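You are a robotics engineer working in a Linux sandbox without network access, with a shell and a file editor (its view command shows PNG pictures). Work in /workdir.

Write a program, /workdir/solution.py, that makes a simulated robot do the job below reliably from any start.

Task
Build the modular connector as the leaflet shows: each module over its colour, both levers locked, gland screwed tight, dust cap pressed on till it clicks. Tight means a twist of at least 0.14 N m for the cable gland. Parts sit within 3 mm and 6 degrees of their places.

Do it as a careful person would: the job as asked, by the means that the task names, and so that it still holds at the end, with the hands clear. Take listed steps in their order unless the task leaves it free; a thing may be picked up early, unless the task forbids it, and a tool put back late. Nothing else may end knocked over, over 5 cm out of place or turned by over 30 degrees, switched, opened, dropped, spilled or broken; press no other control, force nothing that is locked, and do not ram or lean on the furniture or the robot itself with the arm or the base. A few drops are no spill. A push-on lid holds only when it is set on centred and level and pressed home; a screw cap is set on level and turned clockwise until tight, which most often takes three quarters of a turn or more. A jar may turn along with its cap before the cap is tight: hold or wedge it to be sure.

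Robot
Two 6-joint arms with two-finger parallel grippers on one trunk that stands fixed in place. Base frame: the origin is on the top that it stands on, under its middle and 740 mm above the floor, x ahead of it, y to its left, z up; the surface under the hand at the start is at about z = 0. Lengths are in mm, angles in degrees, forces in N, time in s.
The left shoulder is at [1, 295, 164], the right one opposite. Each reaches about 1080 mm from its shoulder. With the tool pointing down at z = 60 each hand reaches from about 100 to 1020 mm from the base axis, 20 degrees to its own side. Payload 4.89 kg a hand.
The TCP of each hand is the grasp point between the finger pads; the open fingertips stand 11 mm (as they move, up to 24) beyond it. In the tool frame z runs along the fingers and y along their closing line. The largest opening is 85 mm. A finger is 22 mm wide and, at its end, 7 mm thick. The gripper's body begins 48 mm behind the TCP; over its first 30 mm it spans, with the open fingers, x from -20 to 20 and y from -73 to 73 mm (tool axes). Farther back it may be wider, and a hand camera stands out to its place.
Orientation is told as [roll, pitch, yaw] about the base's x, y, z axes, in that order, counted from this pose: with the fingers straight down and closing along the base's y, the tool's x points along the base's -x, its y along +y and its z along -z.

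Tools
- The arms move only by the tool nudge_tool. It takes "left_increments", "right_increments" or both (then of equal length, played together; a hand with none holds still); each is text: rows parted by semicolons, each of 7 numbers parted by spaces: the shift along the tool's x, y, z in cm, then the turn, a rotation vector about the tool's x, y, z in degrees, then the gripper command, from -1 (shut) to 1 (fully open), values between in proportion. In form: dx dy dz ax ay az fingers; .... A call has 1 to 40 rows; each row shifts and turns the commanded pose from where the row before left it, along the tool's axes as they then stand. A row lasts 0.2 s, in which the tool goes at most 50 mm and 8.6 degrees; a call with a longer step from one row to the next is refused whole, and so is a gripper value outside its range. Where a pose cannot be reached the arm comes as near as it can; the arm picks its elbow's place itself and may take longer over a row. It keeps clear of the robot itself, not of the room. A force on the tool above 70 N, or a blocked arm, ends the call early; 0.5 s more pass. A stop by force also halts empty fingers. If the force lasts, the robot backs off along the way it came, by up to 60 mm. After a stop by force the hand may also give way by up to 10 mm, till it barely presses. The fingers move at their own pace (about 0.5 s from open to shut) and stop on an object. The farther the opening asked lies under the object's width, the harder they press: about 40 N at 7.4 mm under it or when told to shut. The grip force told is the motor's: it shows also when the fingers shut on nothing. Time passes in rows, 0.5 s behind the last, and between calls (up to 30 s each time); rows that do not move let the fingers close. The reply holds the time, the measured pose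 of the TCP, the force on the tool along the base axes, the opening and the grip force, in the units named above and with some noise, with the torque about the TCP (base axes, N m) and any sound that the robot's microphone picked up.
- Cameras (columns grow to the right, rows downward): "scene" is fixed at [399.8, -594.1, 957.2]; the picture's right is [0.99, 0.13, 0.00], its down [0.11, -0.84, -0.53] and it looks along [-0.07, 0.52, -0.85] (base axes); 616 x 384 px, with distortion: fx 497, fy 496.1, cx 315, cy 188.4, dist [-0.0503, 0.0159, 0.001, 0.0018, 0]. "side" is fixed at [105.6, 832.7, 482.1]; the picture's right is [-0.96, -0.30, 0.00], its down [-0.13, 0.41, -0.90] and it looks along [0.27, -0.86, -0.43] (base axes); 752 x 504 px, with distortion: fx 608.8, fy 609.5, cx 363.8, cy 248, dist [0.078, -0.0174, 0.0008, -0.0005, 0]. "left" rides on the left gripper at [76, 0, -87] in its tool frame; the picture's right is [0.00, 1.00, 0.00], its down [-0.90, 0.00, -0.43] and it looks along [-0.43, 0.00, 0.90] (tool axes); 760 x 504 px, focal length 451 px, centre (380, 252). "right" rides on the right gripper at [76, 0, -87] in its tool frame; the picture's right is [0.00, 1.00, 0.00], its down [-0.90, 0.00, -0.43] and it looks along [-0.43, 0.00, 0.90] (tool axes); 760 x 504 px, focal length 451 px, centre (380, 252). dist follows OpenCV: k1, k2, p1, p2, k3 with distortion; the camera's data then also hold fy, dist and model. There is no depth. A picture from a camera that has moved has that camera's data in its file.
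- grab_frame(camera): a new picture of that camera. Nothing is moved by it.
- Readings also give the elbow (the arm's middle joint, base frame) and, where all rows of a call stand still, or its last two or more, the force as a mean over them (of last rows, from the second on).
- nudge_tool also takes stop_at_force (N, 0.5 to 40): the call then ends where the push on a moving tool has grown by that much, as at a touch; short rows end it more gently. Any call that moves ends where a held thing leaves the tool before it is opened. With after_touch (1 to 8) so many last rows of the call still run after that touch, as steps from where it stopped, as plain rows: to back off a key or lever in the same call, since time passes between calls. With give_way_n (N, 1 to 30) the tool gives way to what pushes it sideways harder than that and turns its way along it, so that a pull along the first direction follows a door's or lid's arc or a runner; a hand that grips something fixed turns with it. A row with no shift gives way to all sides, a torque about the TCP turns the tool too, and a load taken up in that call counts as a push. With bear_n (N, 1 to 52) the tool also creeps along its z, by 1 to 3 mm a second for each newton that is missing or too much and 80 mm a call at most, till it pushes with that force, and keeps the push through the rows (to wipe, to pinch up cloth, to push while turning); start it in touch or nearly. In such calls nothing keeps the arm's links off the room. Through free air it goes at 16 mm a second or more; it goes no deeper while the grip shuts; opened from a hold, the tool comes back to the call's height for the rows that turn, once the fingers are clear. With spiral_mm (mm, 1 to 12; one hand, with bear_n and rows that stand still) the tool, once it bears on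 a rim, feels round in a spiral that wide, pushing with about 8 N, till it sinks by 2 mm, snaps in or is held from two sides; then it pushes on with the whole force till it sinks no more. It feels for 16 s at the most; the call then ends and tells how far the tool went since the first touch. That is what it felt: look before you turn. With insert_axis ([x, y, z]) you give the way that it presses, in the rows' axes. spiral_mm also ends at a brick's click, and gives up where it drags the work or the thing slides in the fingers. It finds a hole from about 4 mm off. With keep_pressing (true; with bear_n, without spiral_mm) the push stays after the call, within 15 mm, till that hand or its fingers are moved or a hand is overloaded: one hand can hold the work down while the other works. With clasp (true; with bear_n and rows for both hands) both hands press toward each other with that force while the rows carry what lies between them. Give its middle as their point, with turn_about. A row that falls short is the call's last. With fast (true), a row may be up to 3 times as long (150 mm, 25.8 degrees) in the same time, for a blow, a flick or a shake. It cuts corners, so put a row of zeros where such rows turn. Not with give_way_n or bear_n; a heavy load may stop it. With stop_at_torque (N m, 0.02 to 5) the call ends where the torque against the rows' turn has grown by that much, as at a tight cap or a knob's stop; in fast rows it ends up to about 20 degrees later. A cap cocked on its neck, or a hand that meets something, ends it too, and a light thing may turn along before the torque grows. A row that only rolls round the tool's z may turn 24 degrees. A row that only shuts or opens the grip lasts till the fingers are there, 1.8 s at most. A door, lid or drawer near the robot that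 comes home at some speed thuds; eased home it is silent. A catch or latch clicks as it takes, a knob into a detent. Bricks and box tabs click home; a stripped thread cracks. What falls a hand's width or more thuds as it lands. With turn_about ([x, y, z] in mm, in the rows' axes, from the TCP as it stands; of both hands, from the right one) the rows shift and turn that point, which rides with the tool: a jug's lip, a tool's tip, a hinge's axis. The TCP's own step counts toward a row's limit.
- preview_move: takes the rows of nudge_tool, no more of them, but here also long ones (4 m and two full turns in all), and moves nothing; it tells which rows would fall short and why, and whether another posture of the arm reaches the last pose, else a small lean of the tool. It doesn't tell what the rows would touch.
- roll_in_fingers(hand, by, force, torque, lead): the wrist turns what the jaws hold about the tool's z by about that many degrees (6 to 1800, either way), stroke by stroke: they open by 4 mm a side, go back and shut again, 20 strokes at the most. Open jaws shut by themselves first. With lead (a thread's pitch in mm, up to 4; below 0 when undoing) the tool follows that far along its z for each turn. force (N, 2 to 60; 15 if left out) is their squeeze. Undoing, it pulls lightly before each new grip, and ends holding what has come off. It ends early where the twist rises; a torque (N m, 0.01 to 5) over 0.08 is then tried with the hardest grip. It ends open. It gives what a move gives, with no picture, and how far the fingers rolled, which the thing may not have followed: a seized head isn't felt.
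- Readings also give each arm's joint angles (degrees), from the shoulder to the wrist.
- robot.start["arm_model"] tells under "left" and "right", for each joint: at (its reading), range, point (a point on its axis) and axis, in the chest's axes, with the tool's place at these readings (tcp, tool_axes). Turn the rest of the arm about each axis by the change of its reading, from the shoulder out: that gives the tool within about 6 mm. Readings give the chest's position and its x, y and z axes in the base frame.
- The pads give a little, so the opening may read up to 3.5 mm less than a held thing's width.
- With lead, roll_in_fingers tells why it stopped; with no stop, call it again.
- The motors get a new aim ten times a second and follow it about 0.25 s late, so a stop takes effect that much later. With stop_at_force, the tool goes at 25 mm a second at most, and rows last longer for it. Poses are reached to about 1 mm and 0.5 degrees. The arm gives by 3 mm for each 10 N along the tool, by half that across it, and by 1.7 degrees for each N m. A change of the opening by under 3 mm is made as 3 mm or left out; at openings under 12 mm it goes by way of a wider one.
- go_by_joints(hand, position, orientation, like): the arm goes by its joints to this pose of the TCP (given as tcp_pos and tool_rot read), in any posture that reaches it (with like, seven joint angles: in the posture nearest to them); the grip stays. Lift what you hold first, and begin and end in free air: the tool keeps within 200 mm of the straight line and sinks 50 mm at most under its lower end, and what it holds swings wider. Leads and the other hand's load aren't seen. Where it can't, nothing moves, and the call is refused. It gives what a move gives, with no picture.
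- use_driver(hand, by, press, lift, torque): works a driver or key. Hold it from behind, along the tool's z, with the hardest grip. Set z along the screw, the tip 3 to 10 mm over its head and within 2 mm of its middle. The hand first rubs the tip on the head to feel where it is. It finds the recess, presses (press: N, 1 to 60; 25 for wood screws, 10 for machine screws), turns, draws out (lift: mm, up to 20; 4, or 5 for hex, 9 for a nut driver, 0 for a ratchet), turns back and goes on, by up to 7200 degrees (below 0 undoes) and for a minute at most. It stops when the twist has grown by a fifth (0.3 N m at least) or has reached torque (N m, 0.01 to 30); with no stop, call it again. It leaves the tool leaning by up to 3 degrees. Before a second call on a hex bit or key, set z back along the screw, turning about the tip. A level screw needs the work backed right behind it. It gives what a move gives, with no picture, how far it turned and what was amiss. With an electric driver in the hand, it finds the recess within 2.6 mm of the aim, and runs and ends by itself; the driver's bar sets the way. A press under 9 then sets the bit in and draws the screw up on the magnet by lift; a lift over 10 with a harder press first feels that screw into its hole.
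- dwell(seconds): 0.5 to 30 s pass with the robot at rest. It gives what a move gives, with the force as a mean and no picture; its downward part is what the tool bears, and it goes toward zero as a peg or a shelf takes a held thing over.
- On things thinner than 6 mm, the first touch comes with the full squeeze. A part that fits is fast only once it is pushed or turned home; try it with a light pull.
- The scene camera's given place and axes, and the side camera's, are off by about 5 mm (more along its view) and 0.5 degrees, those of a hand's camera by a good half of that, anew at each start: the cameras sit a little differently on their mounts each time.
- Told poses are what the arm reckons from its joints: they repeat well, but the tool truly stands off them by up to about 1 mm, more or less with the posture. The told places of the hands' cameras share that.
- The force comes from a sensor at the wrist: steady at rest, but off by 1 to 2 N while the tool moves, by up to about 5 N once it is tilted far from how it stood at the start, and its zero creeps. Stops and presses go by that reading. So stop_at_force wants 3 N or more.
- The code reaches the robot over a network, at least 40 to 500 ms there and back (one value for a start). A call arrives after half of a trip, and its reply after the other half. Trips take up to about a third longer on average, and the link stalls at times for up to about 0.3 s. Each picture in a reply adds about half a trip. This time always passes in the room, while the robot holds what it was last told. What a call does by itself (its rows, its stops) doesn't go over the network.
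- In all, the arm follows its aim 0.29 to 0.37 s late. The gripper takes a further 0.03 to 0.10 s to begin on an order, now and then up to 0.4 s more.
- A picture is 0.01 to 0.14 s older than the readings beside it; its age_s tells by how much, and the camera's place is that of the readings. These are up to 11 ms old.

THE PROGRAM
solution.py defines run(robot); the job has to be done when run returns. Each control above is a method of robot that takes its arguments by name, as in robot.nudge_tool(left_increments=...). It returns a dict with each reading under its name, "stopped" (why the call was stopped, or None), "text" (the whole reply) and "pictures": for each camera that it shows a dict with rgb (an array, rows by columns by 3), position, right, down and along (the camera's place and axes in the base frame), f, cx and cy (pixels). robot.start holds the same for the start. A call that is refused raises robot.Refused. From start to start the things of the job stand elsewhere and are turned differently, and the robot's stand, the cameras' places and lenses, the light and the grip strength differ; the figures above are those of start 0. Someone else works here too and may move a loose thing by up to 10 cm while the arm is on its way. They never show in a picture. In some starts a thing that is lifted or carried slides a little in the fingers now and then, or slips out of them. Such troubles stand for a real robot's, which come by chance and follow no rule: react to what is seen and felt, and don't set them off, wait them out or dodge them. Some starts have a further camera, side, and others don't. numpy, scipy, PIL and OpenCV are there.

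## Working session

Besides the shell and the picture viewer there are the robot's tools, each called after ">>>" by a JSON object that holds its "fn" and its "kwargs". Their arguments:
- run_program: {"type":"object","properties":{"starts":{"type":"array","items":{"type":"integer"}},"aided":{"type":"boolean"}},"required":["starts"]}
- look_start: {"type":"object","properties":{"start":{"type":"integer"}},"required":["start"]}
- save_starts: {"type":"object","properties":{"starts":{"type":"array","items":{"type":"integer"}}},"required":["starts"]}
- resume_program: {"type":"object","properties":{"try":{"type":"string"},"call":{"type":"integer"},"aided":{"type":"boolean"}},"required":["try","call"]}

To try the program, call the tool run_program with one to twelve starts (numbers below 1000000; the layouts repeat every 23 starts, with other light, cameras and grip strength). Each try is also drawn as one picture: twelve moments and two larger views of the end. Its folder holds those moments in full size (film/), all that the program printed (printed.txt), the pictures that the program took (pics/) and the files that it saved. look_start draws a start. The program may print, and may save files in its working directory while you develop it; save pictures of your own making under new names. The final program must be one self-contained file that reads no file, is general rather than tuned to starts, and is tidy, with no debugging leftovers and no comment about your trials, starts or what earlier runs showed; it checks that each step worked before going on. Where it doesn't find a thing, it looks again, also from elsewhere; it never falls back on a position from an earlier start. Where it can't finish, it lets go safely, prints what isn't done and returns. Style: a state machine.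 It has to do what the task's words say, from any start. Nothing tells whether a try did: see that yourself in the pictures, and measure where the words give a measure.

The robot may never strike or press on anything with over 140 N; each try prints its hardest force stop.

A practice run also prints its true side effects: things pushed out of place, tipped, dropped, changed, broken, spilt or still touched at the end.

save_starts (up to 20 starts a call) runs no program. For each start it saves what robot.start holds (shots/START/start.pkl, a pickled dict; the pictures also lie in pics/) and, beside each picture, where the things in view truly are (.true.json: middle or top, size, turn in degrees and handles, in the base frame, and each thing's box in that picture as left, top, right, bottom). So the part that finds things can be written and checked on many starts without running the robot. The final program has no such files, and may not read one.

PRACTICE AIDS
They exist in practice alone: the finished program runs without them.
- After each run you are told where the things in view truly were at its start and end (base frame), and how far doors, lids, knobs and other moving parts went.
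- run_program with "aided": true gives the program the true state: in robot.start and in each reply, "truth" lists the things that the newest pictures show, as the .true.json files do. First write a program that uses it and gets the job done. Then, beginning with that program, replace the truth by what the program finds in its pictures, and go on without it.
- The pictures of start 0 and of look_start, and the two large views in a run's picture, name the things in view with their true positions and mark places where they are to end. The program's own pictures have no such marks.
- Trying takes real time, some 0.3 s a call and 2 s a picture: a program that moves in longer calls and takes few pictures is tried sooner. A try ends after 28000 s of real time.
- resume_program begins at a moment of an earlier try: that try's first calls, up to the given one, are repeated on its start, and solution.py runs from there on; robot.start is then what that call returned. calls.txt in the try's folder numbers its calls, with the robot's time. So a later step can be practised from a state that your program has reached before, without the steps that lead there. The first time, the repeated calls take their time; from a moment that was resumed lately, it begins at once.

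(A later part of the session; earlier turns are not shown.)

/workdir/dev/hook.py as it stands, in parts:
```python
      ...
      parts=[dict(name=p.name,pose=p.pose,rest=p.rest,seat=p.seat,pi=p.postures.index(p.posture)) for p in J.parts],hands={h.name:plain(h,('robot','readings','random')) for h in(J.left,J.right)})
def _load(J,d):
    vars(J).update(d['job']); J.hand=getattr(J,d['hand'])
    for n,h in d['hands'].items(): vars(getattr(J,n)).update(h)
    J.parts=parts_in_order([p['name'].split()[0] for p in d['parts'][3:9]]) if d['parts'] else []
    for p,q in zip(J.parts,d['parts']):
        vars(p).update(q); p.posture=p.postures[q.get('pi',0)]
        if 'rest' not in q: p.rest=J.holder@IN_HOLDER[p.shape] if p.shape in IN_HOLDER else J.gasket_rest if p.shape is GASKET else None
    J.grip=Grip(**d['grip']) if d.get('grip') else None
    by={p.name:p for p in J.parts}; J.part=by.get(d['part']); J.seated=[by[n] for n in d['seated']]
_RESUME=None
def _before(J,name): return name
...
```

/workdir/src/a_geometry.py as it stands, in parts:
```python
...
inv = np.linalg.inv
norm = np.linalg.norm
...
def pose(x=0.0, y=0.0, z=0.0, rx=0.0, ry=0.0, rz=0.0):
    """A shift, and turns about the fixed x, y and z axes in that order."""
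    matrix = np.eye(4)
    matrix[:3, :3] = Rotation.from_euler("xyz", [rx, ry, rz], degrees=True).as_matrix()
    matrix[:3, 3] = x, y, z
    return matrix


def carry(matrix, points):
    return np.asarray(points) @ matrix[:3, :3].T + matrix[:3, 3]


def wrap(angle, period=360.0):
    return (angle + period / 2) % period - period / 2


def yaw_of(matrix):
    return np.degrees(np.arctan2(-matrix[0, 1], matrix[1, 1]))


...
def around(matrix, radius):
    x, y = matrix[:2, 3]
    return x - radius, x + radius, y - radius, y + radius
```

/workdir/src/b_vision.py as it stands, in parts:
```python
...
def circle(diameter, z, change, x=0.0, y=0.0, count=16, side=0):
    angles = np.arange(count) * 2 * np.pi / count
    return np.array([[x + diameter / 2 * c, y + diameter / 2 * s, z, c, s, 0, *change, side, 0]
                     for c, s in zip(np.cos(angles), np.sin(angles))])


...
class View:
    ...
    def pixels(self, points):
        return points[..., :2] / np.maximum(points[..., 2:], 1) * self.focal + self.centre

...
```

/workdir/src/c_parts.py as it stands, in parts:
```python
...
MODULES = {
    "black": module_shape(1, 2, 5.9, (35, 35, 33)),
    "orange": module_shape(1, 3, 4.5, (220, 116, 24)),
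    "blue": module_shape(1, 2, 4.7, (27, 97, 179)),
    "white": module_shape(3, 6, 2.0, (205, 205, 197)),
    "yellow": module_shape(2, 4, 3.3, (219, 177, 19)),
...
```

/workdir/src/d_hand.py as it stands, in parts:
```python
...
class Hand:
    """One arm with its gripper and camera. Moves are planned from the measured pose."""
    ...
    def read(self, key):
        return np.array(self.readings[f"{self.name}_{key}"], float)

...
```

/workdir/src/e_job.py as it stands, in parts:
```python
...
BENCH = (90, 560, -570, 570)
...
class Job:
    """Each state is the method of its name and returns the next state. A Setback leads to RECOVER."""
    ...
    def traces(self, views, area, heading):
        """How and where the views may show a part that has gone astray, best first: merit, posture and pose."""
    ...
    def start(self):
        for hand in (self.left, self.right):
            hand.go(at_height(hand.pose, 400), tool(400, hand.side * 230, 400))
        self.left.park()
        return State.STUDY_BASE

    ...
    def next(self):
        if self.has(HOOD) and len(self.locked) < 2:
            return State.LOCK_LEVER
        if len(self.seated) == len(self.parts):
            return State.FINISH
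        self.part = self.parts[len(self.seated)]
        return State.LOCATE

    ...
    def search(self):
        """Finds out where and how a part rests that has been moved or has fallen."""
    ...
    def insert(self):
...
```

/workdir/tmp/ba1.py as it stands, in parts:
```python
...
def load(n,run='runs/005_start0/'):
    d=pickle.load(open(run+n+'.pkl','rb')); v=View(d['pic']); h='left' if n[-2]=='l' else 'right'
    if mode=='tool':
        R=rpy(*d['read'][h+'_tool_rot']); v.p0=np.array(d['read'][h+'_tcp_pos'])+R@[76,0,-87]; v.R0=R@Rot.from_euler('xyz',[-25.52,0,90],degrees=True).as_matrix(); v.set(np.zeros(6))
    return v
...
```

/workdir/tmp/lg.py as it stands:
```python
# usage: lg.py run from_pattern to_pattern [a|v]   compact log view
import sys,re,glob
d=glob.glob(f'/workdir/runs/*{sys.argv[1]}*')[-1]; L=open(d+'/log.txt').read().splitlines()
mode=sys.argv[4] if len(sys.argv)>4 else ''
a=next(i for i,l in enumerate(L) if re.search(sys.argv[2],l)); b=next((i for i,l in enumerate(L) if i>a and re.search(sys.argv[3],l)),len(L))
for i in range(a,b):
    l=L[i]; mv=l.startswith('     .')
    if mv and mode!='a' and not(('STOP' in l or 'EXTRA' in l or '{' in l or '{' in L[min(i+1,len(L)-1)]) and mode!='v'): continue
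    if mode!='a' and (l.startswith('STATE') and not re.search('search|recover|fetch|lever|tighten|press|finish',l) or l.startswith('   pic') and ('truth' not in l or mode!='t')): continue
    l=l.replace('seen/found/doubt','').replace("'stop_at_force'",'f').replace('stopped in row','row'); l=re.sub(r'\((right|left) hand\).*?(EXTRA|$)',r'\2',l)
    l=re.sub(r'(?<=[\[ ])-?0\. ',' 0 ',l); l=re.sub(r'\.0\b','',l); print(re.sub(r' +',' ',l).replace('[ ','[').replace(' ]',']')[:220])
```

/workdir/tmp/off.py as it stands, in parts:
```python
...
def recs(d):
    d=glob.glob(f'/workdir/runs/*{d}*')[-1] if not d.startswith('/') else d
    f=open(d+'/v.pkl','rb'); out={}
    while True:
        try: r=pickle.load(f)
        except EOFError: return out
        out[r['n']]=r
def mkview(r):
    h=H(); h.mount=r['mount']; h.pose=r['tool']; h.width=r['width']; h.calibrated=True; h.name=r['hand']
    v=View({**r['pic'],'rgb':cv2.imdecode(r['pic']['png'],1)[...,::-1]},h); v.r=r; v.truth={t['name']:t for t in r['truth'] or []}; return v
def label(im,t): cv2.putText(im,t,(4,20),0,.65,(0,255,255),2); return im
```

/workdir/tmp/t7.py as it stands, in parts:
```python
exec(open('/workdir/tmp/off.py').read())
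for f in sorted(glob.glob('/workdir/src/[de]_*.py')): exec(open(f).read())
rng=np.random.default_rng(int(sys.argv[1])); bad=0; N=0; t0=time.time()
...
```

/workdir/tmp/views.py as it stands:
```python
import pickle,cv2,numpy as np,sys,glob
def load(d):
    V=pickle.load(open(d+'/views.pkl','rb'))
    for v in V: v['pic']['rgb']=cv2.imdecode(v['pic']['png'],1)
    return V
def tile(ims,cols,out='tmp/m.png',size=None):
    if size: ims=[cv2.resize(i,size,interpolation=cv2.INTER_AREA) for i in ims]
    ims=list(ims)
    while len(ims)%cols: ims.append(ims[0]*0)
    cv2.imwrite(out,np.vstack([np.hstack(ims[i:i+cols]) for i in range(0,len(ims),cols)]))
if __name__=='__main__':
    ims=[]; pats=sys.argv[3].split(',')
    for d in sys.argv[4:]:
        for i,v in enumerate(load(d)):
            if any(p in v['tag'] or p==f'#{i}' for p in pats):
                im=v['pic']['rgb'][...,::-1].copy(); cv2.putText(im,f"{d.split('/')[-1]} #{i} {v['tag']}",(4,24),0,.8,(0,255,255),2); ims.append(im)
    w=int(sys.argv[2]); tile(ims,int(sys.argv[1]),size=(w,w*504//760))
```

```bash
cd /workdir && cat > tmp/rc2.py <<'E'
# terse digest: only the best close-view trace per search, failures shown once
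import sys,re,glob
for d in sorted(glob.glob(f'/workdir/runs/{sys.argv[1]}*')):
    print('\n==',d.split('/')[-1],end=''); st=''; lastt=None; pic=0; prev=''; tr=[]; seen=set()
    def flush():
        global tr
        if tr:
            m,q,p,n=max(tr); print(f" {m}p{q}{[int(v) for v in p]}#{n}".replace(', ',','),end='')
        tr=[]
    for l in open(d+'/log.txt').read().splitlines():
        if l.startswith('STATE'):
            flush(); st=l.split()[1]
            if st.startswith('fetch') and l!=prev: print(' F'+l.split(':')[1].split(' call')[0].split()[-1 if 'module' not in l else 0][:3]+'@'+l.split('call ')[1].split()[0],end='')
            prev=l
        elif l.startswith('RESULT'): print(' =>',l.split(' calls')[0].split(' ',3)[-1],end='')
        elif l.startswith('DROPPED'): print('\n',l[8:],end='')
        elif l.startswith('SETBACK') and 'purpose' not in l: flush(); print(' !'+l.split("(",1)[1][1:30],end='')
        elif l.startswith('   pic'):
            pic=int(l.split()[1])
            if 'truth' in l and st.startswith('search'):
                t=re.search(r'truth (.*) in tool',l).group(1).replace('.0','').replace(', ',',').replace(' tilt ','t')
                if t!=lastt: print(' T'+t,end=''); lastt=t
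        elif l.startswith('    traces'):
            t=eval(l[10:])
            if t: tr=[(*t[0],pic)]
        elif l.startswith('     .') and ('leant' in l or 'force on the tool' in l or 'blocked' in l): print(' [['+l[6:11],l.split('STOP')[-1][28:110]+']]',end='')
E
python3 tmp/rc2.py '044_start8[456]'
```

```text
== 044_start84
 guide pin T[345,-41,23] -90t0 0.24p0[377,-60,-90]#19 !it is nowhere to be seen') 0.17p0[369,-50,-90]#46 !it is nowhere to be seen') 0.2p0[369,-49,-90]#67 !it is nowhere to be seen') => FAILED it is nowhere to be seen
 guide bush T[452,-70,6] -78t90 0.68p1[452,-69,-169]#100 Fbus@424 !it slipped out of the fingers T[507,13,6] -46t90 0.72p1[507,13,-136]#118 Fbus@511 [[ 527  d): the force on the tool changed by as much as  ]] => OK
 guide bush T[343,-110,6] 6t90 0.79p1[343,-109,-84]#124 Fbus@562 [[ 573  nd): the force on the tool changed by as much as ]] T[443,-20,6] 6t90 0.71p1[443,-19,-85]#127 Fbus@587 [[ 603  nd): the force on the tool changed by as much as ]] => OK [[ 625  nd): the force on the tool changed by as much as ]]
 cable gland T[268,470,15] 112t93 0.63p1[269,470,23]#141 Fgla@698 [[ 753  d): the force on the tool changed by as much as  ]] => OK
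 cable gland T[433,12,15] -151t93 0.37p0[577,-16,-91]#185 !it is nowhere to be seen') 0.51p1[433,12,-63]#214 Fgla@1039 [[ 1052 d): the force on the tool changed by as much as  ]] => OK [[ 1070 d): the force on the tool changed by as much as  ]]
 dust cap T[434,104,7] -46t180 0.95p2[434,103,-91]#229 Fcap@1125 [[ 1138 ): the force on the tool changed by as much as w ]] T[422,111,7] 84t180 1.0p2[421,111,29]#232 Fcap@1152 [[ 1163 ): the force on the tool changed by as much as w ]] 0.99p2[431,98,29]#235 Fcap@1177 [[ 1198 d): the force on the tool changed by as much as  ]] T[153,39,12] -179t90 0.45p1[152,39,-90]#264 !it is nowhere to be seen') 0.44p1[152,39,-90]#299 !it is nowhere to be seen') 0.46p1[152,39,-90]#328 !it is nowhere to be seen') => FAILED it is nowhere to be seen
== 044_start85
 guide pin T[339,-114,6] 150t90 0.2p1[524,131,-90]#43 !it is nowhere to be seen') 0.19p1[526,133,93]#73 !it is nowhere to be seen') 0.18p1[526,147,-91]#97 !it is nowhere to be seen') => FAILED it is nowhere to be seen
 guide bush T[285,-80,35] -92t109 0.1p1[558,18,70]#115 !it is nowhere to be seen') 0.08p1[557,22,-108]#142 !it is nowhere to be seen') 0.19p1[441,-244,175]#169 !it is nowhere to be seen') => FAILED it is nowhere to be seen Fgla@784 [[ 894  d): the force on the tool changed by as much as  ]]
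 cable gland T[335,235,15] -161t93 0.55p1[335,234,-71]#189 Fgla@949 [[ 964  d): the force on the tool changed by as much as  ]] => OK
 cable gland T[279,235,15] 173t93 0.66p1[278,235,173]#201 Fgla@1019 [[ 1113 nd): the force on the tool changed by as much as ]] => OK [[ 1131 nd): the force on the tool changed by as much as ]]
 dust cap T[295,11,7] 116t180 0.92p2[295,11,-79]#216 Fcap@1187 [[ 1198 nd): the force on the tool changed by as much as ]] 1.03p2[159,21,-78]#219 Fcap@1212 [[ 1226 nd): the force on the tool changed by as much as ]] T[165,3,12] -169t90 0.59p1[165,4,-79]#222 Fcap@1240 [[ 1252 nd): the force on the tool changed by as much as ]] => OK
 dust cap T[170,65,7] 17t0 0.97p0[170,64,-79]#234 Fcap@1308 [[ 1325 nd): the force on the tool changed by as much as ]] => OK
 dust cap 1.02p2[191,-106,-79]#248 Fcap@1383 [[ 1404 nd): the force on the tool changed by as much as ]] T[167,-98,12] -169t90 0.53p1[166,-98,-79]#251 Fcap@1418 [[ 1452 ): the force on the tool changed by as much as w ]] => OK [[ 1470 d): the force on the tool changed by as much as  ]]
== 044_start86
 guide pin T[473,66,6] -96t90 0.9p1[473,66,174]#28 Fpin@120 [[ 133  d): the force on the tool changed by as much as  ]] => OK
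 guide pin T[326,-13,5] 99t90 0.19p1[529,81,-78]#55 !it is nowhere to be seen') 0.18p1[530,82,-78]#85 !it is nowhere to be seen') 0.2p1[542,49,108]#109 !it is nowhere to be seen') => FAILED it is nowhere to be seen
 guide bush T[315,-84,6] -126t90 0.82p1[315,-85,144]#124 Fbus@541 [[ 556  d): the force on the tool changed by as much as  ]] => OK
 guide bush T[342,-111,6] 2t90 0.75p1[342,-111,-88]#130 Fbus@588 [[ 603  nd): the force on the tool changed by as much as ]] T[460,-119,6] 2t90 0.82p1[460,-120,-88]#133 Fbus@617 [[ 632  nd): the force on the tool changed by as much as ]] => OK [[ 654  nd): the force on the tool changed by as much as ]] T[439,427,23] -75t0 0.94p0[438,427,-120]#150
 cable gland T[513,266,15] 40t93 0.7p1[513,266,128]#168 Fgla@856 Fhoo@856 [[ 871  d): the force on the tool changed by as much as  ]] 0.7p1[513,266,128]#173 Fgla@888 Fhoo@888 [[ 902  d): the force on the tool changed by as much as  ]] 0.67p1[513,266,129]#178 Fgla@919 Fhoo@919 !no hand can get at it') 0.71p1[513,266,128]#187 Fgla@962 Fhoo@962 [[ 977  d): the force on the tool changed by as much as  ]] 0.69p1[513,266,128]#192 Fgla@994 Fhoo@994 [[ 1008 d): the force on the tool changed by as much as  ]] 0.71p1[513,266,128]#197 Fgla@1025 !no hand can get at it') 0.73p1[513,266,128]#200 Fgla@1043 Fhoo@1043 [[ 1057 d): the force on the tool changed by as much as  ]] 0.72p1[513,266,128]#205 Fgla@1074 Fhoo@1074 [[ 1089 d): the force on the tool changed by as much as  ]] 0.69p1[513,266,128]#210 Fgla@1106 Fhoo@1106 !no hand can get at it') => FAILED no hand can get at it
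 dust cap T[568,-282,7] 3t180 0.97p2[568,-282,154]#222 Fcap@1177 T[460,16,12] -26t90 0.51p1[460,16,-117]#251 Fcap@1310 !it slipped out of the fingers T[466,11,7] -114t0 0.85p0[467,12,-120]#266 => OK
 dust cap 0.97p2[423,-29,-120]#278 Fcap@1441 [[ 1453 ): the force on the tool changed by as much as w ]] T[472,37,7] -35t180 0.97p2[472,37,59]#281 Fcap@1467 [[ 1480 ): the force on the tool changed by as much as w ]] 0.93p2[482,106,60]#284 Fcap@1494 [[ 1506 d): the force on the tool changed by as much as  ]] [[ 1508 ): the force on the tool passed its limit at 78  ]] T[460,99,12] -30t90 0.47p1[460,98,-120]#313 !it is nowhere to be seen') 0.44p1[460,98,-120]#348 !it is nowhere to be seen') 0.43p1[460,98,-120]#377 !it is nowhere to be seen') => FAILED it is nowhere to be seen
```

```bash
cd /workdir && cat > tmp/cr.py <<'E'
# usage: cr.py cols RUN:n,n ... crops round the current part's true place
exec(open('/workdir/tmp/off.py').read())
NM={'gasket':'profile gasket','hood':'connector hood',**{c+' module':n+' module' for n,c in zip('power pin air signal control earth'.split(),MODULES)}}
out=[]
for a in sys.argv[2:]:
    d,ns=a.split(':'); R=recs(d)
    for n in ns.split(','):
        for k in range(int(n.split('-')[0]),int(n.split('-')[-1])+1):
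            v=mkview(R[k]); name=NM.get(v.r['part'],v.r['part']); t=next((t for j in list(range(k,k-12,-1))+list(range(k,k+12)) if j in R for t in R[j]['truth'] or [] if t['name']==name),None)
            q=carry(inv(v.camera),t['centre']); c=v.pixels(q); s=260/(75*v.focal/q[2])
            M=np.array([[s,0,130-s*c[0]],[0,s,130-s*c[1]]]); im=cv2.warpAffine(v.image[...,::-1].clip(0,255).astype(np.uint8),M,(260,260),flags=cv2.INTER_CUBIC)
            out.append(label(im,f'{d[-2:]}#{k}'))
n=int(sys.argv[1]); out+=[out[0]*0]*(-len(out)%n)
cv2.imwrite('/workdir/tmp/m.png',np.vstack([np.hstack(out[i:i+n]) for i in range(0,len(out),n)]))
E
grep -n -E 'pic|traces' runs/044_start84/log.txt | sed -n '17,30p' | cut -c1-150; grep -E 'traces' runs/044_start85/log.txt | sed -n '1,5p' | cut -c1-150;  python3 tmp/cr.py 6 044_start84:17-19,262-264 044_start85:17-19,98-100 044_start86:34-36,311-313
```

```text
83:   pic 17 call 77 truth [345.0, -41.0, 23.0] -90.0 tilt 0 in tool [-31.7  29.6  76.1]
85:   pic 18 call 81 truth [345.0, -41.0, 23.0] -90.0 tilt 0 in tool [13.5 17.7 91.4]
87:   pic 19 call 85 truth [345.0, -41.0, 23.0] -90.0 tilt 0 in tool [  2.3 -29.2  88.4]
88:    traces [(0.24, 0, [377.0, -60.0, -90.0]), (0.2, 0, [367.0, -52.0, -90.0])]
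90:   pic 20 call 89 truth [345.0, -41.0, 23.0] -90.0 tilt 0 in tool [-12.3 209.3 257.4]
92:   pic 21 call 93 truth [345.0, -41.0, 23.0] -90.0 tilt 0 in tool [-137.7  208.   213.8]
94:   pic 22 call 97 truth [345.0, -41.0, 23.0] -90.0 tilt 0 in tool [-136.3  -40.7  212.8]
96:   pic 23 call 101 truth [345.0, -41.0, 23.0] -90.0 tilt 0 in tool [-13.  -40.9 258.6]
98:   pic 24 call 105 truth [345.0, -41.0, 23.0] -90.0 tilt 0 in tool [ -14.  -289.8  257.4]
100:   pic 25 call 109 truth [345.0, -41.0, 23.0] -90.0 tilt 0 in tool [-136.6 -291.1  213.4]
101:    traces []
103:   pic 26 call 113 truth [345.0, -41.0, 23.0] -90.0 tilt 0 in tool [-50.8 138.4 244.7]
105:   pic 27 call 117 truth [345.0, -41.0, 23.0] -90.0 tilt 0 in tool [-175.2  138.1  198.6]
107:   pic 28 call 121 truth [345.0, -41.0, 23.0] -90.0 tilt 0 in tool [-173.9 -111.1  199.4]
    traces [(0.3, 0, [383.0, -52.0, -90.0]), (0.24, 0, [377.0, -60.0, -90.0])]
    traces [(0.16, 1, [522.0, 81.0, 94.0]), (0.15, 1, [522.0, 97.0, -90.0]), (0.15, 1, [521.0, 159.0, -90.0])]
    traces [(0.21, 1, [521.0, 139.0, -90.0]), (0.2, 1, [523.0, 91.0, -90.0]), (0.2, 1, [521.0, 139.0, 94.0])]
    traces [(0.12, 1, [525.0, 149.0, -90.0]), (0.12, 1, [525.0, 138.0, -90.0]), (0.12, 1, [525.0, 129.0, 93.0])]
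    traces [(0.12, 1, [526.0, 99.0, -90.0]), (0.12, 1, [526.0, 85.0, 93.0]), (0.12, 1, [525.0, 114.0, 93.0])]
```

View /workdir/tmp/m.png

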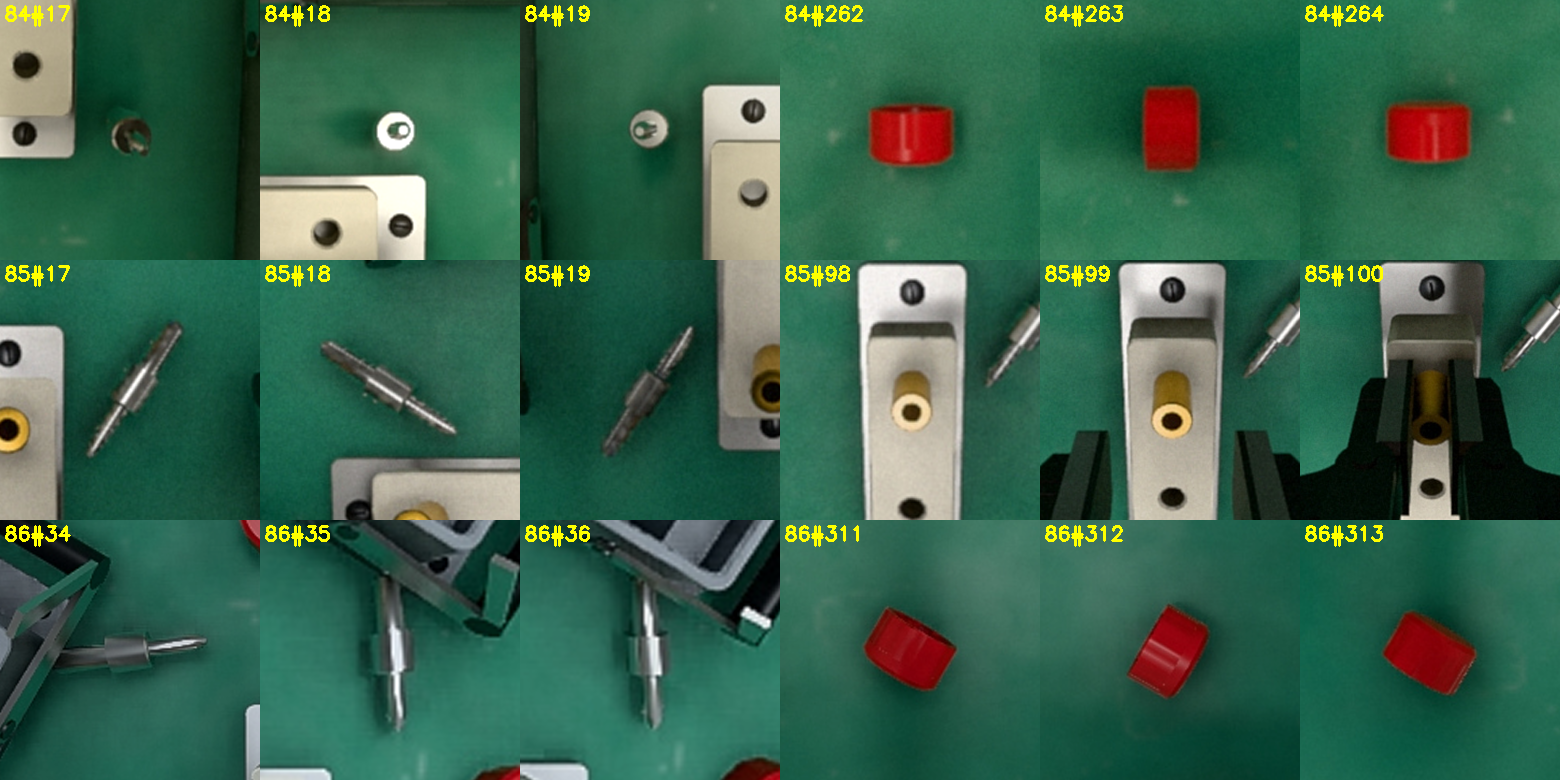

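```bash
cd /workdir && cat > tmp/mkset.py <<'E'
# collects (state, views, truth) of every traces() call in the given runs
exec(open('/workdir/tmp/off.py').read()); import re,os
from collections import Counter
NM={'gasket':'profile gasket','hood':'connector hood',**{c+' module':n+' module' for n,c in zip('power pin air signal control earth'.split(),MODULES)}}
sys.path.insert(0,'/workdir')
out=pickle.load(open('/workdir/tmp/set.pkl','rb')) if os.path.exists('/workdir/tmp/set.pkl') else []
for d in sorted(sum((glob.glob(f'/workdir/runs/{p}*') for p in sys.argv[1:]),[])):
    R=recs(d); S={}; f=open(d+'/s.pkl','rb')
    try:
        while 1: s=pickle.load(f); S[s[0]]=s[2]
    except EOFError: pass
    pics=[]; st=None; cnt=Counter()
    for l in open(d+'/log.txt'):
        if l.startswith('STATE'): pics=[]; st=S[int(l.split('call ')[1].split()[0])] if l.startswith('STATE search') else None
        elif l.startswith('   pic'): pics.append(int(l.split()[1]))
        elif l.startswith('    traces') and st and pics:
            survey=R[pics[-1]]['tool'][2,3]>255; pics=[p for p in pics if (R[p]['tool'][2,3]>255)==survey and R[p]['hand']==R[pics[-1]]['hand']]; pics=pics if survey else pics[-3:]
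            name=NM.get(st['part'],st['part']); t=next((t for j in pics+list(range(pics[-1],pics[-1]+14))+list(range(pics[0],pics[0]-9,-1)) if j in R and R[j]['tag'].startswith('search') for t in R[j]['truth'] or [] if t['name']==name),None)
            if t:
                g=carry(R[pics[0]]['tool'],(15,0,0))[:2]; kind='survey' if survey else 'near' if abs(g-t['centre'][:2]).max()<(100 if st['part'] in('gasket','hood','module frame') else 42) else 'far'
                key=(st['part'],tuple(np.round(np.array(t['centre'])/4)),kind); cnt[key]+=1
                if cnt[key]<=(2 if kind!='far' else 1): out.append(dict(run=d.split('/')[-1],pics=pics,recs=[R[p] for p in pics],st=st,truth=t,kind=kind,g=g))
            pics=[]
pickle.dump(out,open('/workdir/tmp/set.pkl','wb')); print(Counter((o['st']['part'].split()[-1],o['kind']) for o in out))
E
cat > tmp/ev.py <<'E'
# usage: ev.py part-regex kind-regex
import os; os.environ['OMP_NUM_THREADS']=os.environ['OPENBLAS_NUM_THREADS']='1'
exec(open('/workdir/tmp/off.py').read()); import re; from multiprocessing import Pool
for f in sorted(glob.glob('/workdir/src/[de]_*.py')): exec(open(f).read())
h=open('/workdir/dev/hook.py').read(); exec(h[h.index('def _load'):h.index('_RESUME=None')]); cv2.setNumThreads(1)
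O=[o for o in pickle.load(open('/workdir/tmp/set.pkl','rb')) if re.search(sys.argv[1],o['st']['part']) and re.search(sys.argv[2],o['kind'])]
def one(i):
    o=O[i]; J=Job(type('R',(),dict(start={}))); _load(J,o['st']); V=[mkview(r) for r in o['recs']]; c=np.array(o['truth']['centre']); P=J.part
    T=J.traces(V,BENCH if o['kind']=='survey' else around(pose(*o['g']),110 if P.long else 45),J.heading)
    ok=[norm(t[2][:2,3]-c[:2])<(8 if o['kind']=='survey' else 3.5) for t in T]
    good=[t for t,k in zip(T,ok) if k]; bad=[t for t in T if norm(t[2][:2,3]-c[:2])>25]
    alt=[t[0] for t in T if good and norm(t[2][:2,3]-c[:2])<=25 and(t[1] is not good[0][1] or norm((t[2]-good[0][2])[:2,3])>3 or not t[1].shape.round and abs(wrap(yaw_of(t[2])-yaw_of(good[0][2]),360 if len(t[1].shape.ways)>1 else 180))>15)]
    s=f"{o['run'][1:3]}/{o['run'][-2:]}#{o['pics'][0]} t{o['truth']['tilt']}:"+(f"{good[0][0]*100:.0f}p{P.postures.index(good[0][1])}" if good else '--')+(f"a{max(alt)*100:.0f}" if alt and o['kind']=='near' else '')+(f"x{bad[0][0]*100:.0f}" if bad else '')
    return P.name.split()[-1],o['kind'],s if o['kind']!='far' else f"{bad[0][0]*100:.0f}" if bad else '0'
with Pool(2) as p: res=p.map(one,range(len(O)),1)
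for k in sorted({r[:2] for r in res}): print(*k,'|',', '.join(r[2] for r in res if r[:2]==k))
E
rm -f tmp/set.pkl; python3 tmp/mkset.py 040 041 043 044 && time python3 tmp/ev.py 'pin|bush|gland|cap' 'near|far'
```

```text
Counter({('cap', 'near'): 20, ('cap', 'survey'): 16, ('gland', 'near'): 13, ('gland', 'survey'): 12, ('bush', 'near'): 12, ('module', 'near'): 10, ('pin', 'survey'): 10, ('bush', 'survey'): 7, ('module', 'survey'): 6, ('pin', 'near'): 6, ('bush', 'far'): 6, ('gasket', 'near'): 5, ('pin', 'far'): 5, ('gland', 'far'): 4, ('hood', 'near'): 2, ('cap', 'far'): 2, ('frame', 'near'): 1, ('hood', 'survey'): 1})
bush far | 31, 36, 27, 46, 44, 33
bush near | 44/83#71 t90:59p1a38, 44/83#76 t90:67p1a51, 44/83#91 t90:70p1a46, 44/83#96 t90:73p1a47, 44/83#99 t90:84p1a39, 44/84#98 t90:69p1a40, 44/84#116 t90:73p1a35x9, 44/84#122 t90:68p1a47x35, 44/84#125 t90:81p1a46, 44/86#122 t90:86p1a41, 44/86#128 t90:77p1a39x31, 44/86#131 t90:84p1a51
cap far | 96, 97
cap near | 44/83#216 t180:96p2a71, 44/83#219 t90:49p1a22, 44/83#228 t90:42p1a22, 44/84#227 t180:96p2a73, 44/84#230 t180:101p2a77, 44/84#236 t90:45p1a25, 44/84#245 t90:47p1a23, 44/85#214 t180:92p2a72, 44/85#217 t90:--, 44/85#220 t90:64p1a27, 44/85#232 t0:97p0a62, 44/85#246 t90:--x102, 44/85#249 t90:55p1a22, 44/86#220 t180:96p2a54, 44/86#223 t90:47p1a20, 44/86#232 t90:47p1a20, 44/86#264 t0:85p0a72, 44/86#279 t180:99p2a73, 44/86#282 t90:--x18, 44/86#285 t90:46p1a21
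gland far | 34, 21, 33, 3
gland near | 43/71#92 t93:60p1a43x4, 43/71#118 t93:62p1a57x8, 44/83#114 t93:65p1a45, 44/83#132 t93:24p1a26, 44/83#141 t93:23p1a23x6, 44/84#140 t93:68p1a50, 44/84#166 t93:47p1a35, 44/84#180 t93:49p1a35x15, 44/85#187 t93:59p1a42x11, 44/85#199 t93:63p1a50x10, 44/86#148 t0:88p0a14, 44/86#166 t93:73p1a41x13, 44/86#171 t93:70p1a51x14
pin far | 32, 27, 36, 46, 35
pin near | 44/83#35 t90:88p1a63x18, 44/83#38 t90:88p1a58, 44/83#53 t90:84p1a59, 44/84#17 t0:--x20, 44/84#44 t0:--x14, 44/86#26 t90:87p1a48
real	0m23.980s
user	0m46.153s
sys	0m0.274s
```

```bash
cd /workdir && python3 tmp/cr.py 6 043_start71:92,93,118,119 044_start83:114,115,132,133 044_start84:166-168,180 044_start85:187-189,199 044_start86:166,167
```

```text
(no output)
```

View /workdir/tmp/m.png

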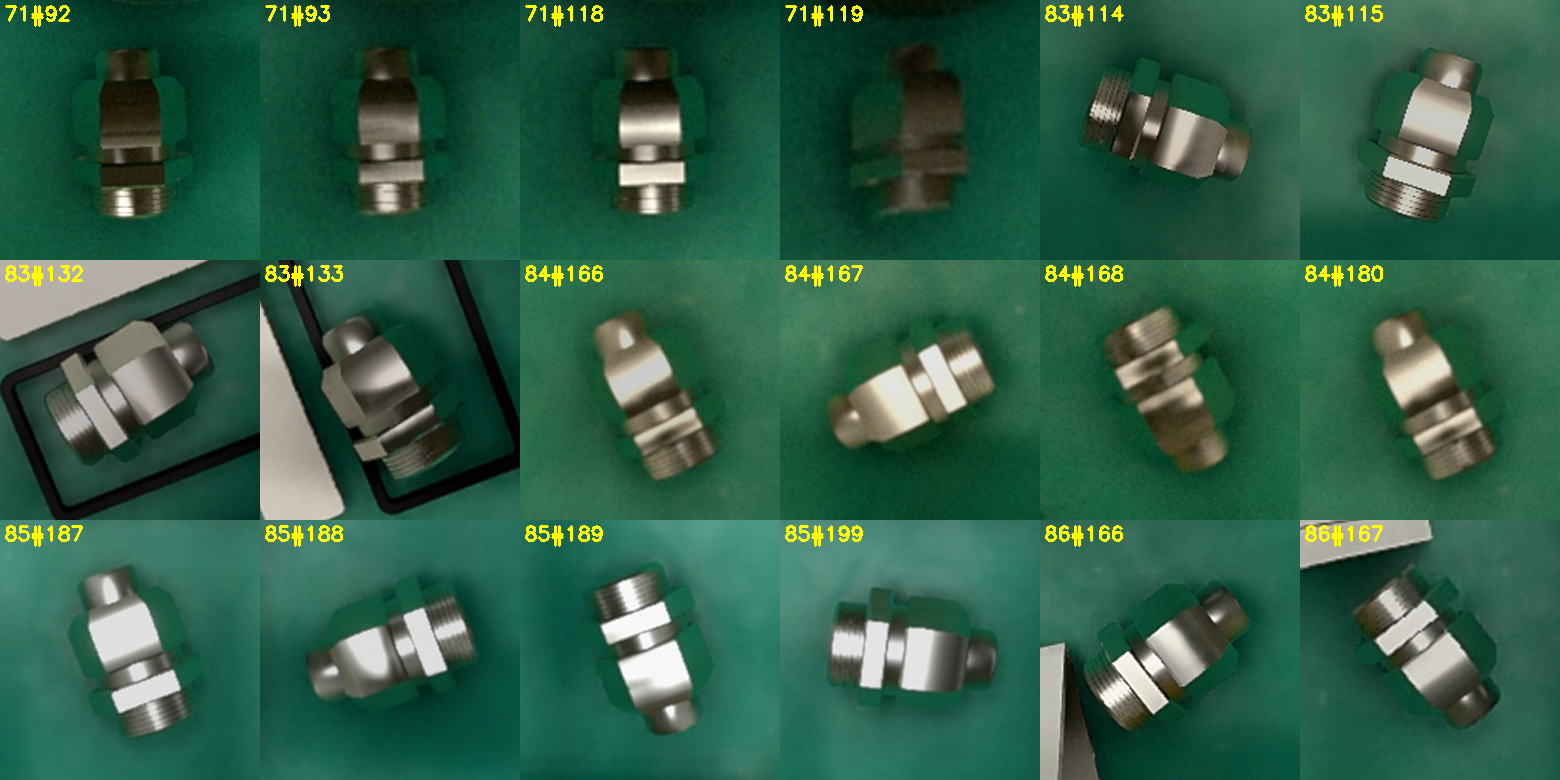

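```bash
cd /workdir && python3 tmp/lg.py 044_start86 'STATE fetch:dust cap call 1494' 'STATE search' a | cut -c1-330; python3 tmp/lg.py 044_start84 'STATE fetch:dust cap call 1125' 'STATE search' a | cut -c1-130;  python3 tmp/lg.py 044_start84 'STATE fetch:dust cap call 1152' 'STATE search' a | cut -c1-130; python3 tmp/lg.py 044_start83 'STATE fetch:dust cap call 1114' 'STATE search' a | cut -c1-130
```

```text
STATE fetch:dust cap call 1494 t 1546.9
 . 1497 1554.1 l [477.4,114.2,166.5] [-0.2,-22.3,-60.7] [-0.1,-1,0.5] T 0.07 w 37.1 0.1 
 . 1498 1555.6 l [478.3,114.3,63] [0,-21.9,-60.1] [-0.8,-1.3,1] T 0.11 w 37.1 0.1 
 . 1499 1556.8 l [477.8,113.9,63] [0.2,-22.1,-60.5] [-0.4,-1.1,0.5] T 0.09 w 37.1 0 
 . 1500 1559 l [477.8,113.8,26.5] [0.2,-22.2,-60.5] [-0.5,-0.6,0.8] T 0.09 w 37.1 0.1 {f: 8} 
 . 1501 1560.3 l [477.8,113.9,26.6] [0.2,-22.2,-60.5] [0,-0.6,0.8] T 0.07 w 24.1 36.9 
 . 1502 1562.1 l [477.6,114.2,150.5] [0.3,-22.2,-60.6] [-0.2,-1.2,0.3] T 0.08 w 24.1 37.2 
 . 1505 1567.4 l [449.8,83.2,48.6] [-1.1,67.8,-121.5] [0.2,-1.8,-4.1] T 0.15 w 24.1 36.9 
 . 1506 1570.3 l [449.4,82.5,20.5] [-1.3,67.8,-121.6] [-0.5,-2.1,-2.8] T 0.04 w 24.1 37.3 {f: 5} STOP row 10 
 . 1507 1571.7 l [449.4,82.5,20.5] [-1.3,67.8,-121.6] [-0.4,-2,-4.2] T 0.1 w 37.4 0.1 
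 . 1508 1573.1 l [441.6,73.2,31.5] [-2.2,70.3,-121.6] [2.4,2.8,-3.7] T 0.14 w 37.4 0 STOP row 3 
STATE next:dust cap call 1508 t 1573.1
STATE locate:dust cap call 1508 t 1573.1
STATE fetch:dust cap call 1125 t 1198.3
 . 1128 1206.1 l [433.5,91.5,147.9] [-0.2,-30.4,89.5] [0.8,0.7,-0.7] T 0.1 w 37.1 0 
 . 1129 1207.6 l [432.8,91.1,62.6] [0.1,-29.8,89.5] [0.5,0.2,-0.7] T 0.09 w 37.1 0.3 
 . 1130 1208.9 l [433.9,91.7,62.8] [0.1,-29.8,89.5] [0.7,0.3,-0.8] T 0.08 w 37.1 0.1 
 . 1131 1211.1 l [433.6,91.9,27] [0.1,-29.8,89.4] [0.6,0.5,-0.7] T 0.08 w 37.1 0.2 {f: 8} 
 . 1132 1212.5 l [433.5,91.9,26.9] [0.1,-29.8,89.4] [0.7,0.3,-0.8] T 0.09 w 24 32.1 
 . 1133 1214.2 l [433.5,91.8,150.4] [0.1,-29.8,89.4] [0.7,0.6,-1.8] T 0.1 w 24 32.1 
 . 1136 1223.4 l [384.1,89.7,149.5] [-0.7,58.1,-145.1] [1.5,1.1,-1.5] T 0.05 w 24 31.4 
 . 1137 1225 l [382.8,89.6,51] [-0.3,60.5,-150.8] [1,1,-1.3] T 0.01 w 24 31.5 
 . 1138 1227 l [382.8,89.2,37.8] [-0.1,60,-150.7] [1.4,0.9,-0.8] T 0.02 w 24 31.8 {f: 5} STOP row 7 
 . 1139 1228.3 l [382.9,89.3,37.9] [0.2,60.1,-150.4] [2,1.2,0] T 0.04 w 38.1 0.1 
 . 1140 1229.7 l [348.8,70.5,60.2] [0.3,60.5,-150.4] [1.7,0.9,-1.6] T 0.02 w 38.1 0.1 
STATE next:dust cap call 1140 t 1229.7
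STATE locate:dust cap call 1140 t 1229.7
STATE fetch:dust cap call 1152 t 1246.8
 . 1155 1252.2 l [431.2,117.4,157] [0,-30,-150.3] [-1.7,0.9,0.2] T 0.15 w 37.1 0 
 . 1156 1253.8 l [431.5,116.3,62.9] [0,-29.9,-150.5] [-0.9,1.2,1.3] T 0.14 w 37.1 0.1 
 . 1157 1256 l [431.4,116.1,26.7] [0,-29.9,-150.5] [-1.1,1.2,1.1] T 0.14 w 37.1 0 {f: 8} 
 . 1158 1257.3 l [431.5,116.1,26.8] [0,-29.8,-150.5] [-1,1.1,1.3] T 0.14 w 24 31.7 
 . 1159 1259.1 l [431.6,116.2,150.6] [0,-30,-150.9] [-1.6,1.3,0.1] T 0.16 w 24 31.6 
 . 1162 1263.2 l [383.4,90,50.7] [0,60.2,-150.9] [1.3,1,-1.5] T 0.01 w 24 32.4 
 . 1163 1265.2 l [383.2,90,38.1] [-0.1,60.2,-150.9] [1.2,0.9,-1.5] T -0.01 w 24 31.7 {f: 5} STOP row 7 
 . 1164 1266.6 l [383.2,90,38.1] [-0.1,60.1,-150.9] [0.6,0.9,-0.2] T -0.03 w 38.1 0.1 
 . 1165 1268.2 l [349.1,71.1,60.4] [0,60.2,-150.9] [1.6,0.9,-1.7] T 0.01 w 38.1 0.1 
STATE next:dust cap call 1165 t 1268.2
STATE locate:dust cap call 1165 t 1268.2
STATE fetch:dust cap call 1114 t 1176.3
 . 1117 1190.7 l [313.5,-48.5,147.4] [-0.2,-29.9,-167.8] [-1,-0.5,1.7] T -0.06 w 37.1 0.1 
 . 1118 1192 l [314,-48.6,62.8] [0.2,-29.8,-167.8] [-1.4,-1,1.7] T -0.09 w 37.1 0 
 . 1119 1193.2 l [313.9,-47.9,62.4] [-0.1,-30.1,-167.2] [-1,-1.3,1.5] T -0.1 w 37.1 0 
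 . 1120 1195.5 l [313.5,-47.9,27.5] [-0.1,-30.2,-167.2] [-1.2,-1.4,1.7] T -0.11 w 37.1 0.1 {f: 8} 
 . 1121 1196.8 l [313.5,-47.9,27.4] [-0.1,-30.1,-167.2] [-1.3,-1,1.7] T -0.09 w 24.1 36.6 
 . 1122 1198.6 l [314.1,-47.7,149.5] [-0.1,-30.2,-167.2] [-1.5,-1.6,1.2] T -0.15 w 24.1 36.6 
 . 1125 1207.7 l [306,37.2,150.3] [-0.4,57.8,66] [-1.6,-0.8,-0.1] T 0.09 w 24.1 36.8 
 . 1126 1209.3 l [306.4,38.7,51.6] [-0.2,59.8,72.5] [-2,0.1,0.8] T 0.18 w 24.1 37.1 
 . 1127 1212.2 l [306.8,38.6,23.8] [-0.1,59.9,72.5] [-1.7,-0.2,1.4] T 0.16 w 24.1 37.4 {f: 5} STOP row 10 
 . 1128 1213.6 l [306.8,38.7,23.8] [-0.1,59.9,72.5] [-1.6,0.1,0.7] T 0.14 w 37.4 0 
 . 1129 1215 l [318.1,76.4,46.7] [-0.2,59.9,72.5] [-1.7,0.2,0.2] T 0.14 w 37.4 0 
STATE next:dust cap call 1129 t 1215
STATE locate:dust cap call 1129 t 1215
```

```bash
cd /workdir && cat > tmp/t9.py <<'E'
import sys; sys.path.insert(0,'/workdir')
exec(open('/workdir/tmp/off.py').read())
for f in sorted(glob.glob('/workdir/src/[de]_*.py')): exec(open(f).read())
out=[]
for s in (0,3,5,9,12,15,18,20):
    d=pickle.load(open(f'/workdir/shots/{s}/start.pkl','rb'))
    for cam,hn in(('side','left'),('scene','right')):
        p=d['pictures'].get(cam)
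        if p is None: continue
        h=Hand(None,d,hn); T=h.pose; Rm=np.array([p['right'],p['down'],p['along']])
        def px(P):
            q=(carry(T,P)-p['position'])@Rm.T; return cv2.projectPoints(q,np.zeros(3),np.zeros(3),np.array([[p['f'],0,p['cx']],[0,p.get('fy',p['f']),p['cy']],[0,0,1.]]),np.array(p.get('dist',[0]*5),float))[0][:,0]
        c=px([[0,0,-110.]])[0]; H,W=p['rgb'].shape[:2]
        if not(60<c[0]<W-60 and 50<c[1]<H-50) or cam=='scene': continue
        k=500/(330*p['f']/norm(T[:3,3]-p['position'])); M=np.array([[k,0,250-k*c[0]],[0,k,250-k*c[1]]]); im=cv2.warpAffine(p['rgb'][...,::-1],M,(500,500),flags=cv2.INTER_CUBIC)
        im=(255*(im/255.)**.55).astype(np.uint8)
        for z in range(-200,1,50):
            for x in(-100,-50,0): cv2.circle(im,tuple((M@np.r_[px([[x,0.,z]])[0],1]).astype(int).tolist()),2,(0,0,255),-1)
        out.append(im)
cv2.imwrite('/workdir/tmp/m.png',np.hstack(out[:3]))
E
python3 tmp/t9.py
```

```text
(no output)
```

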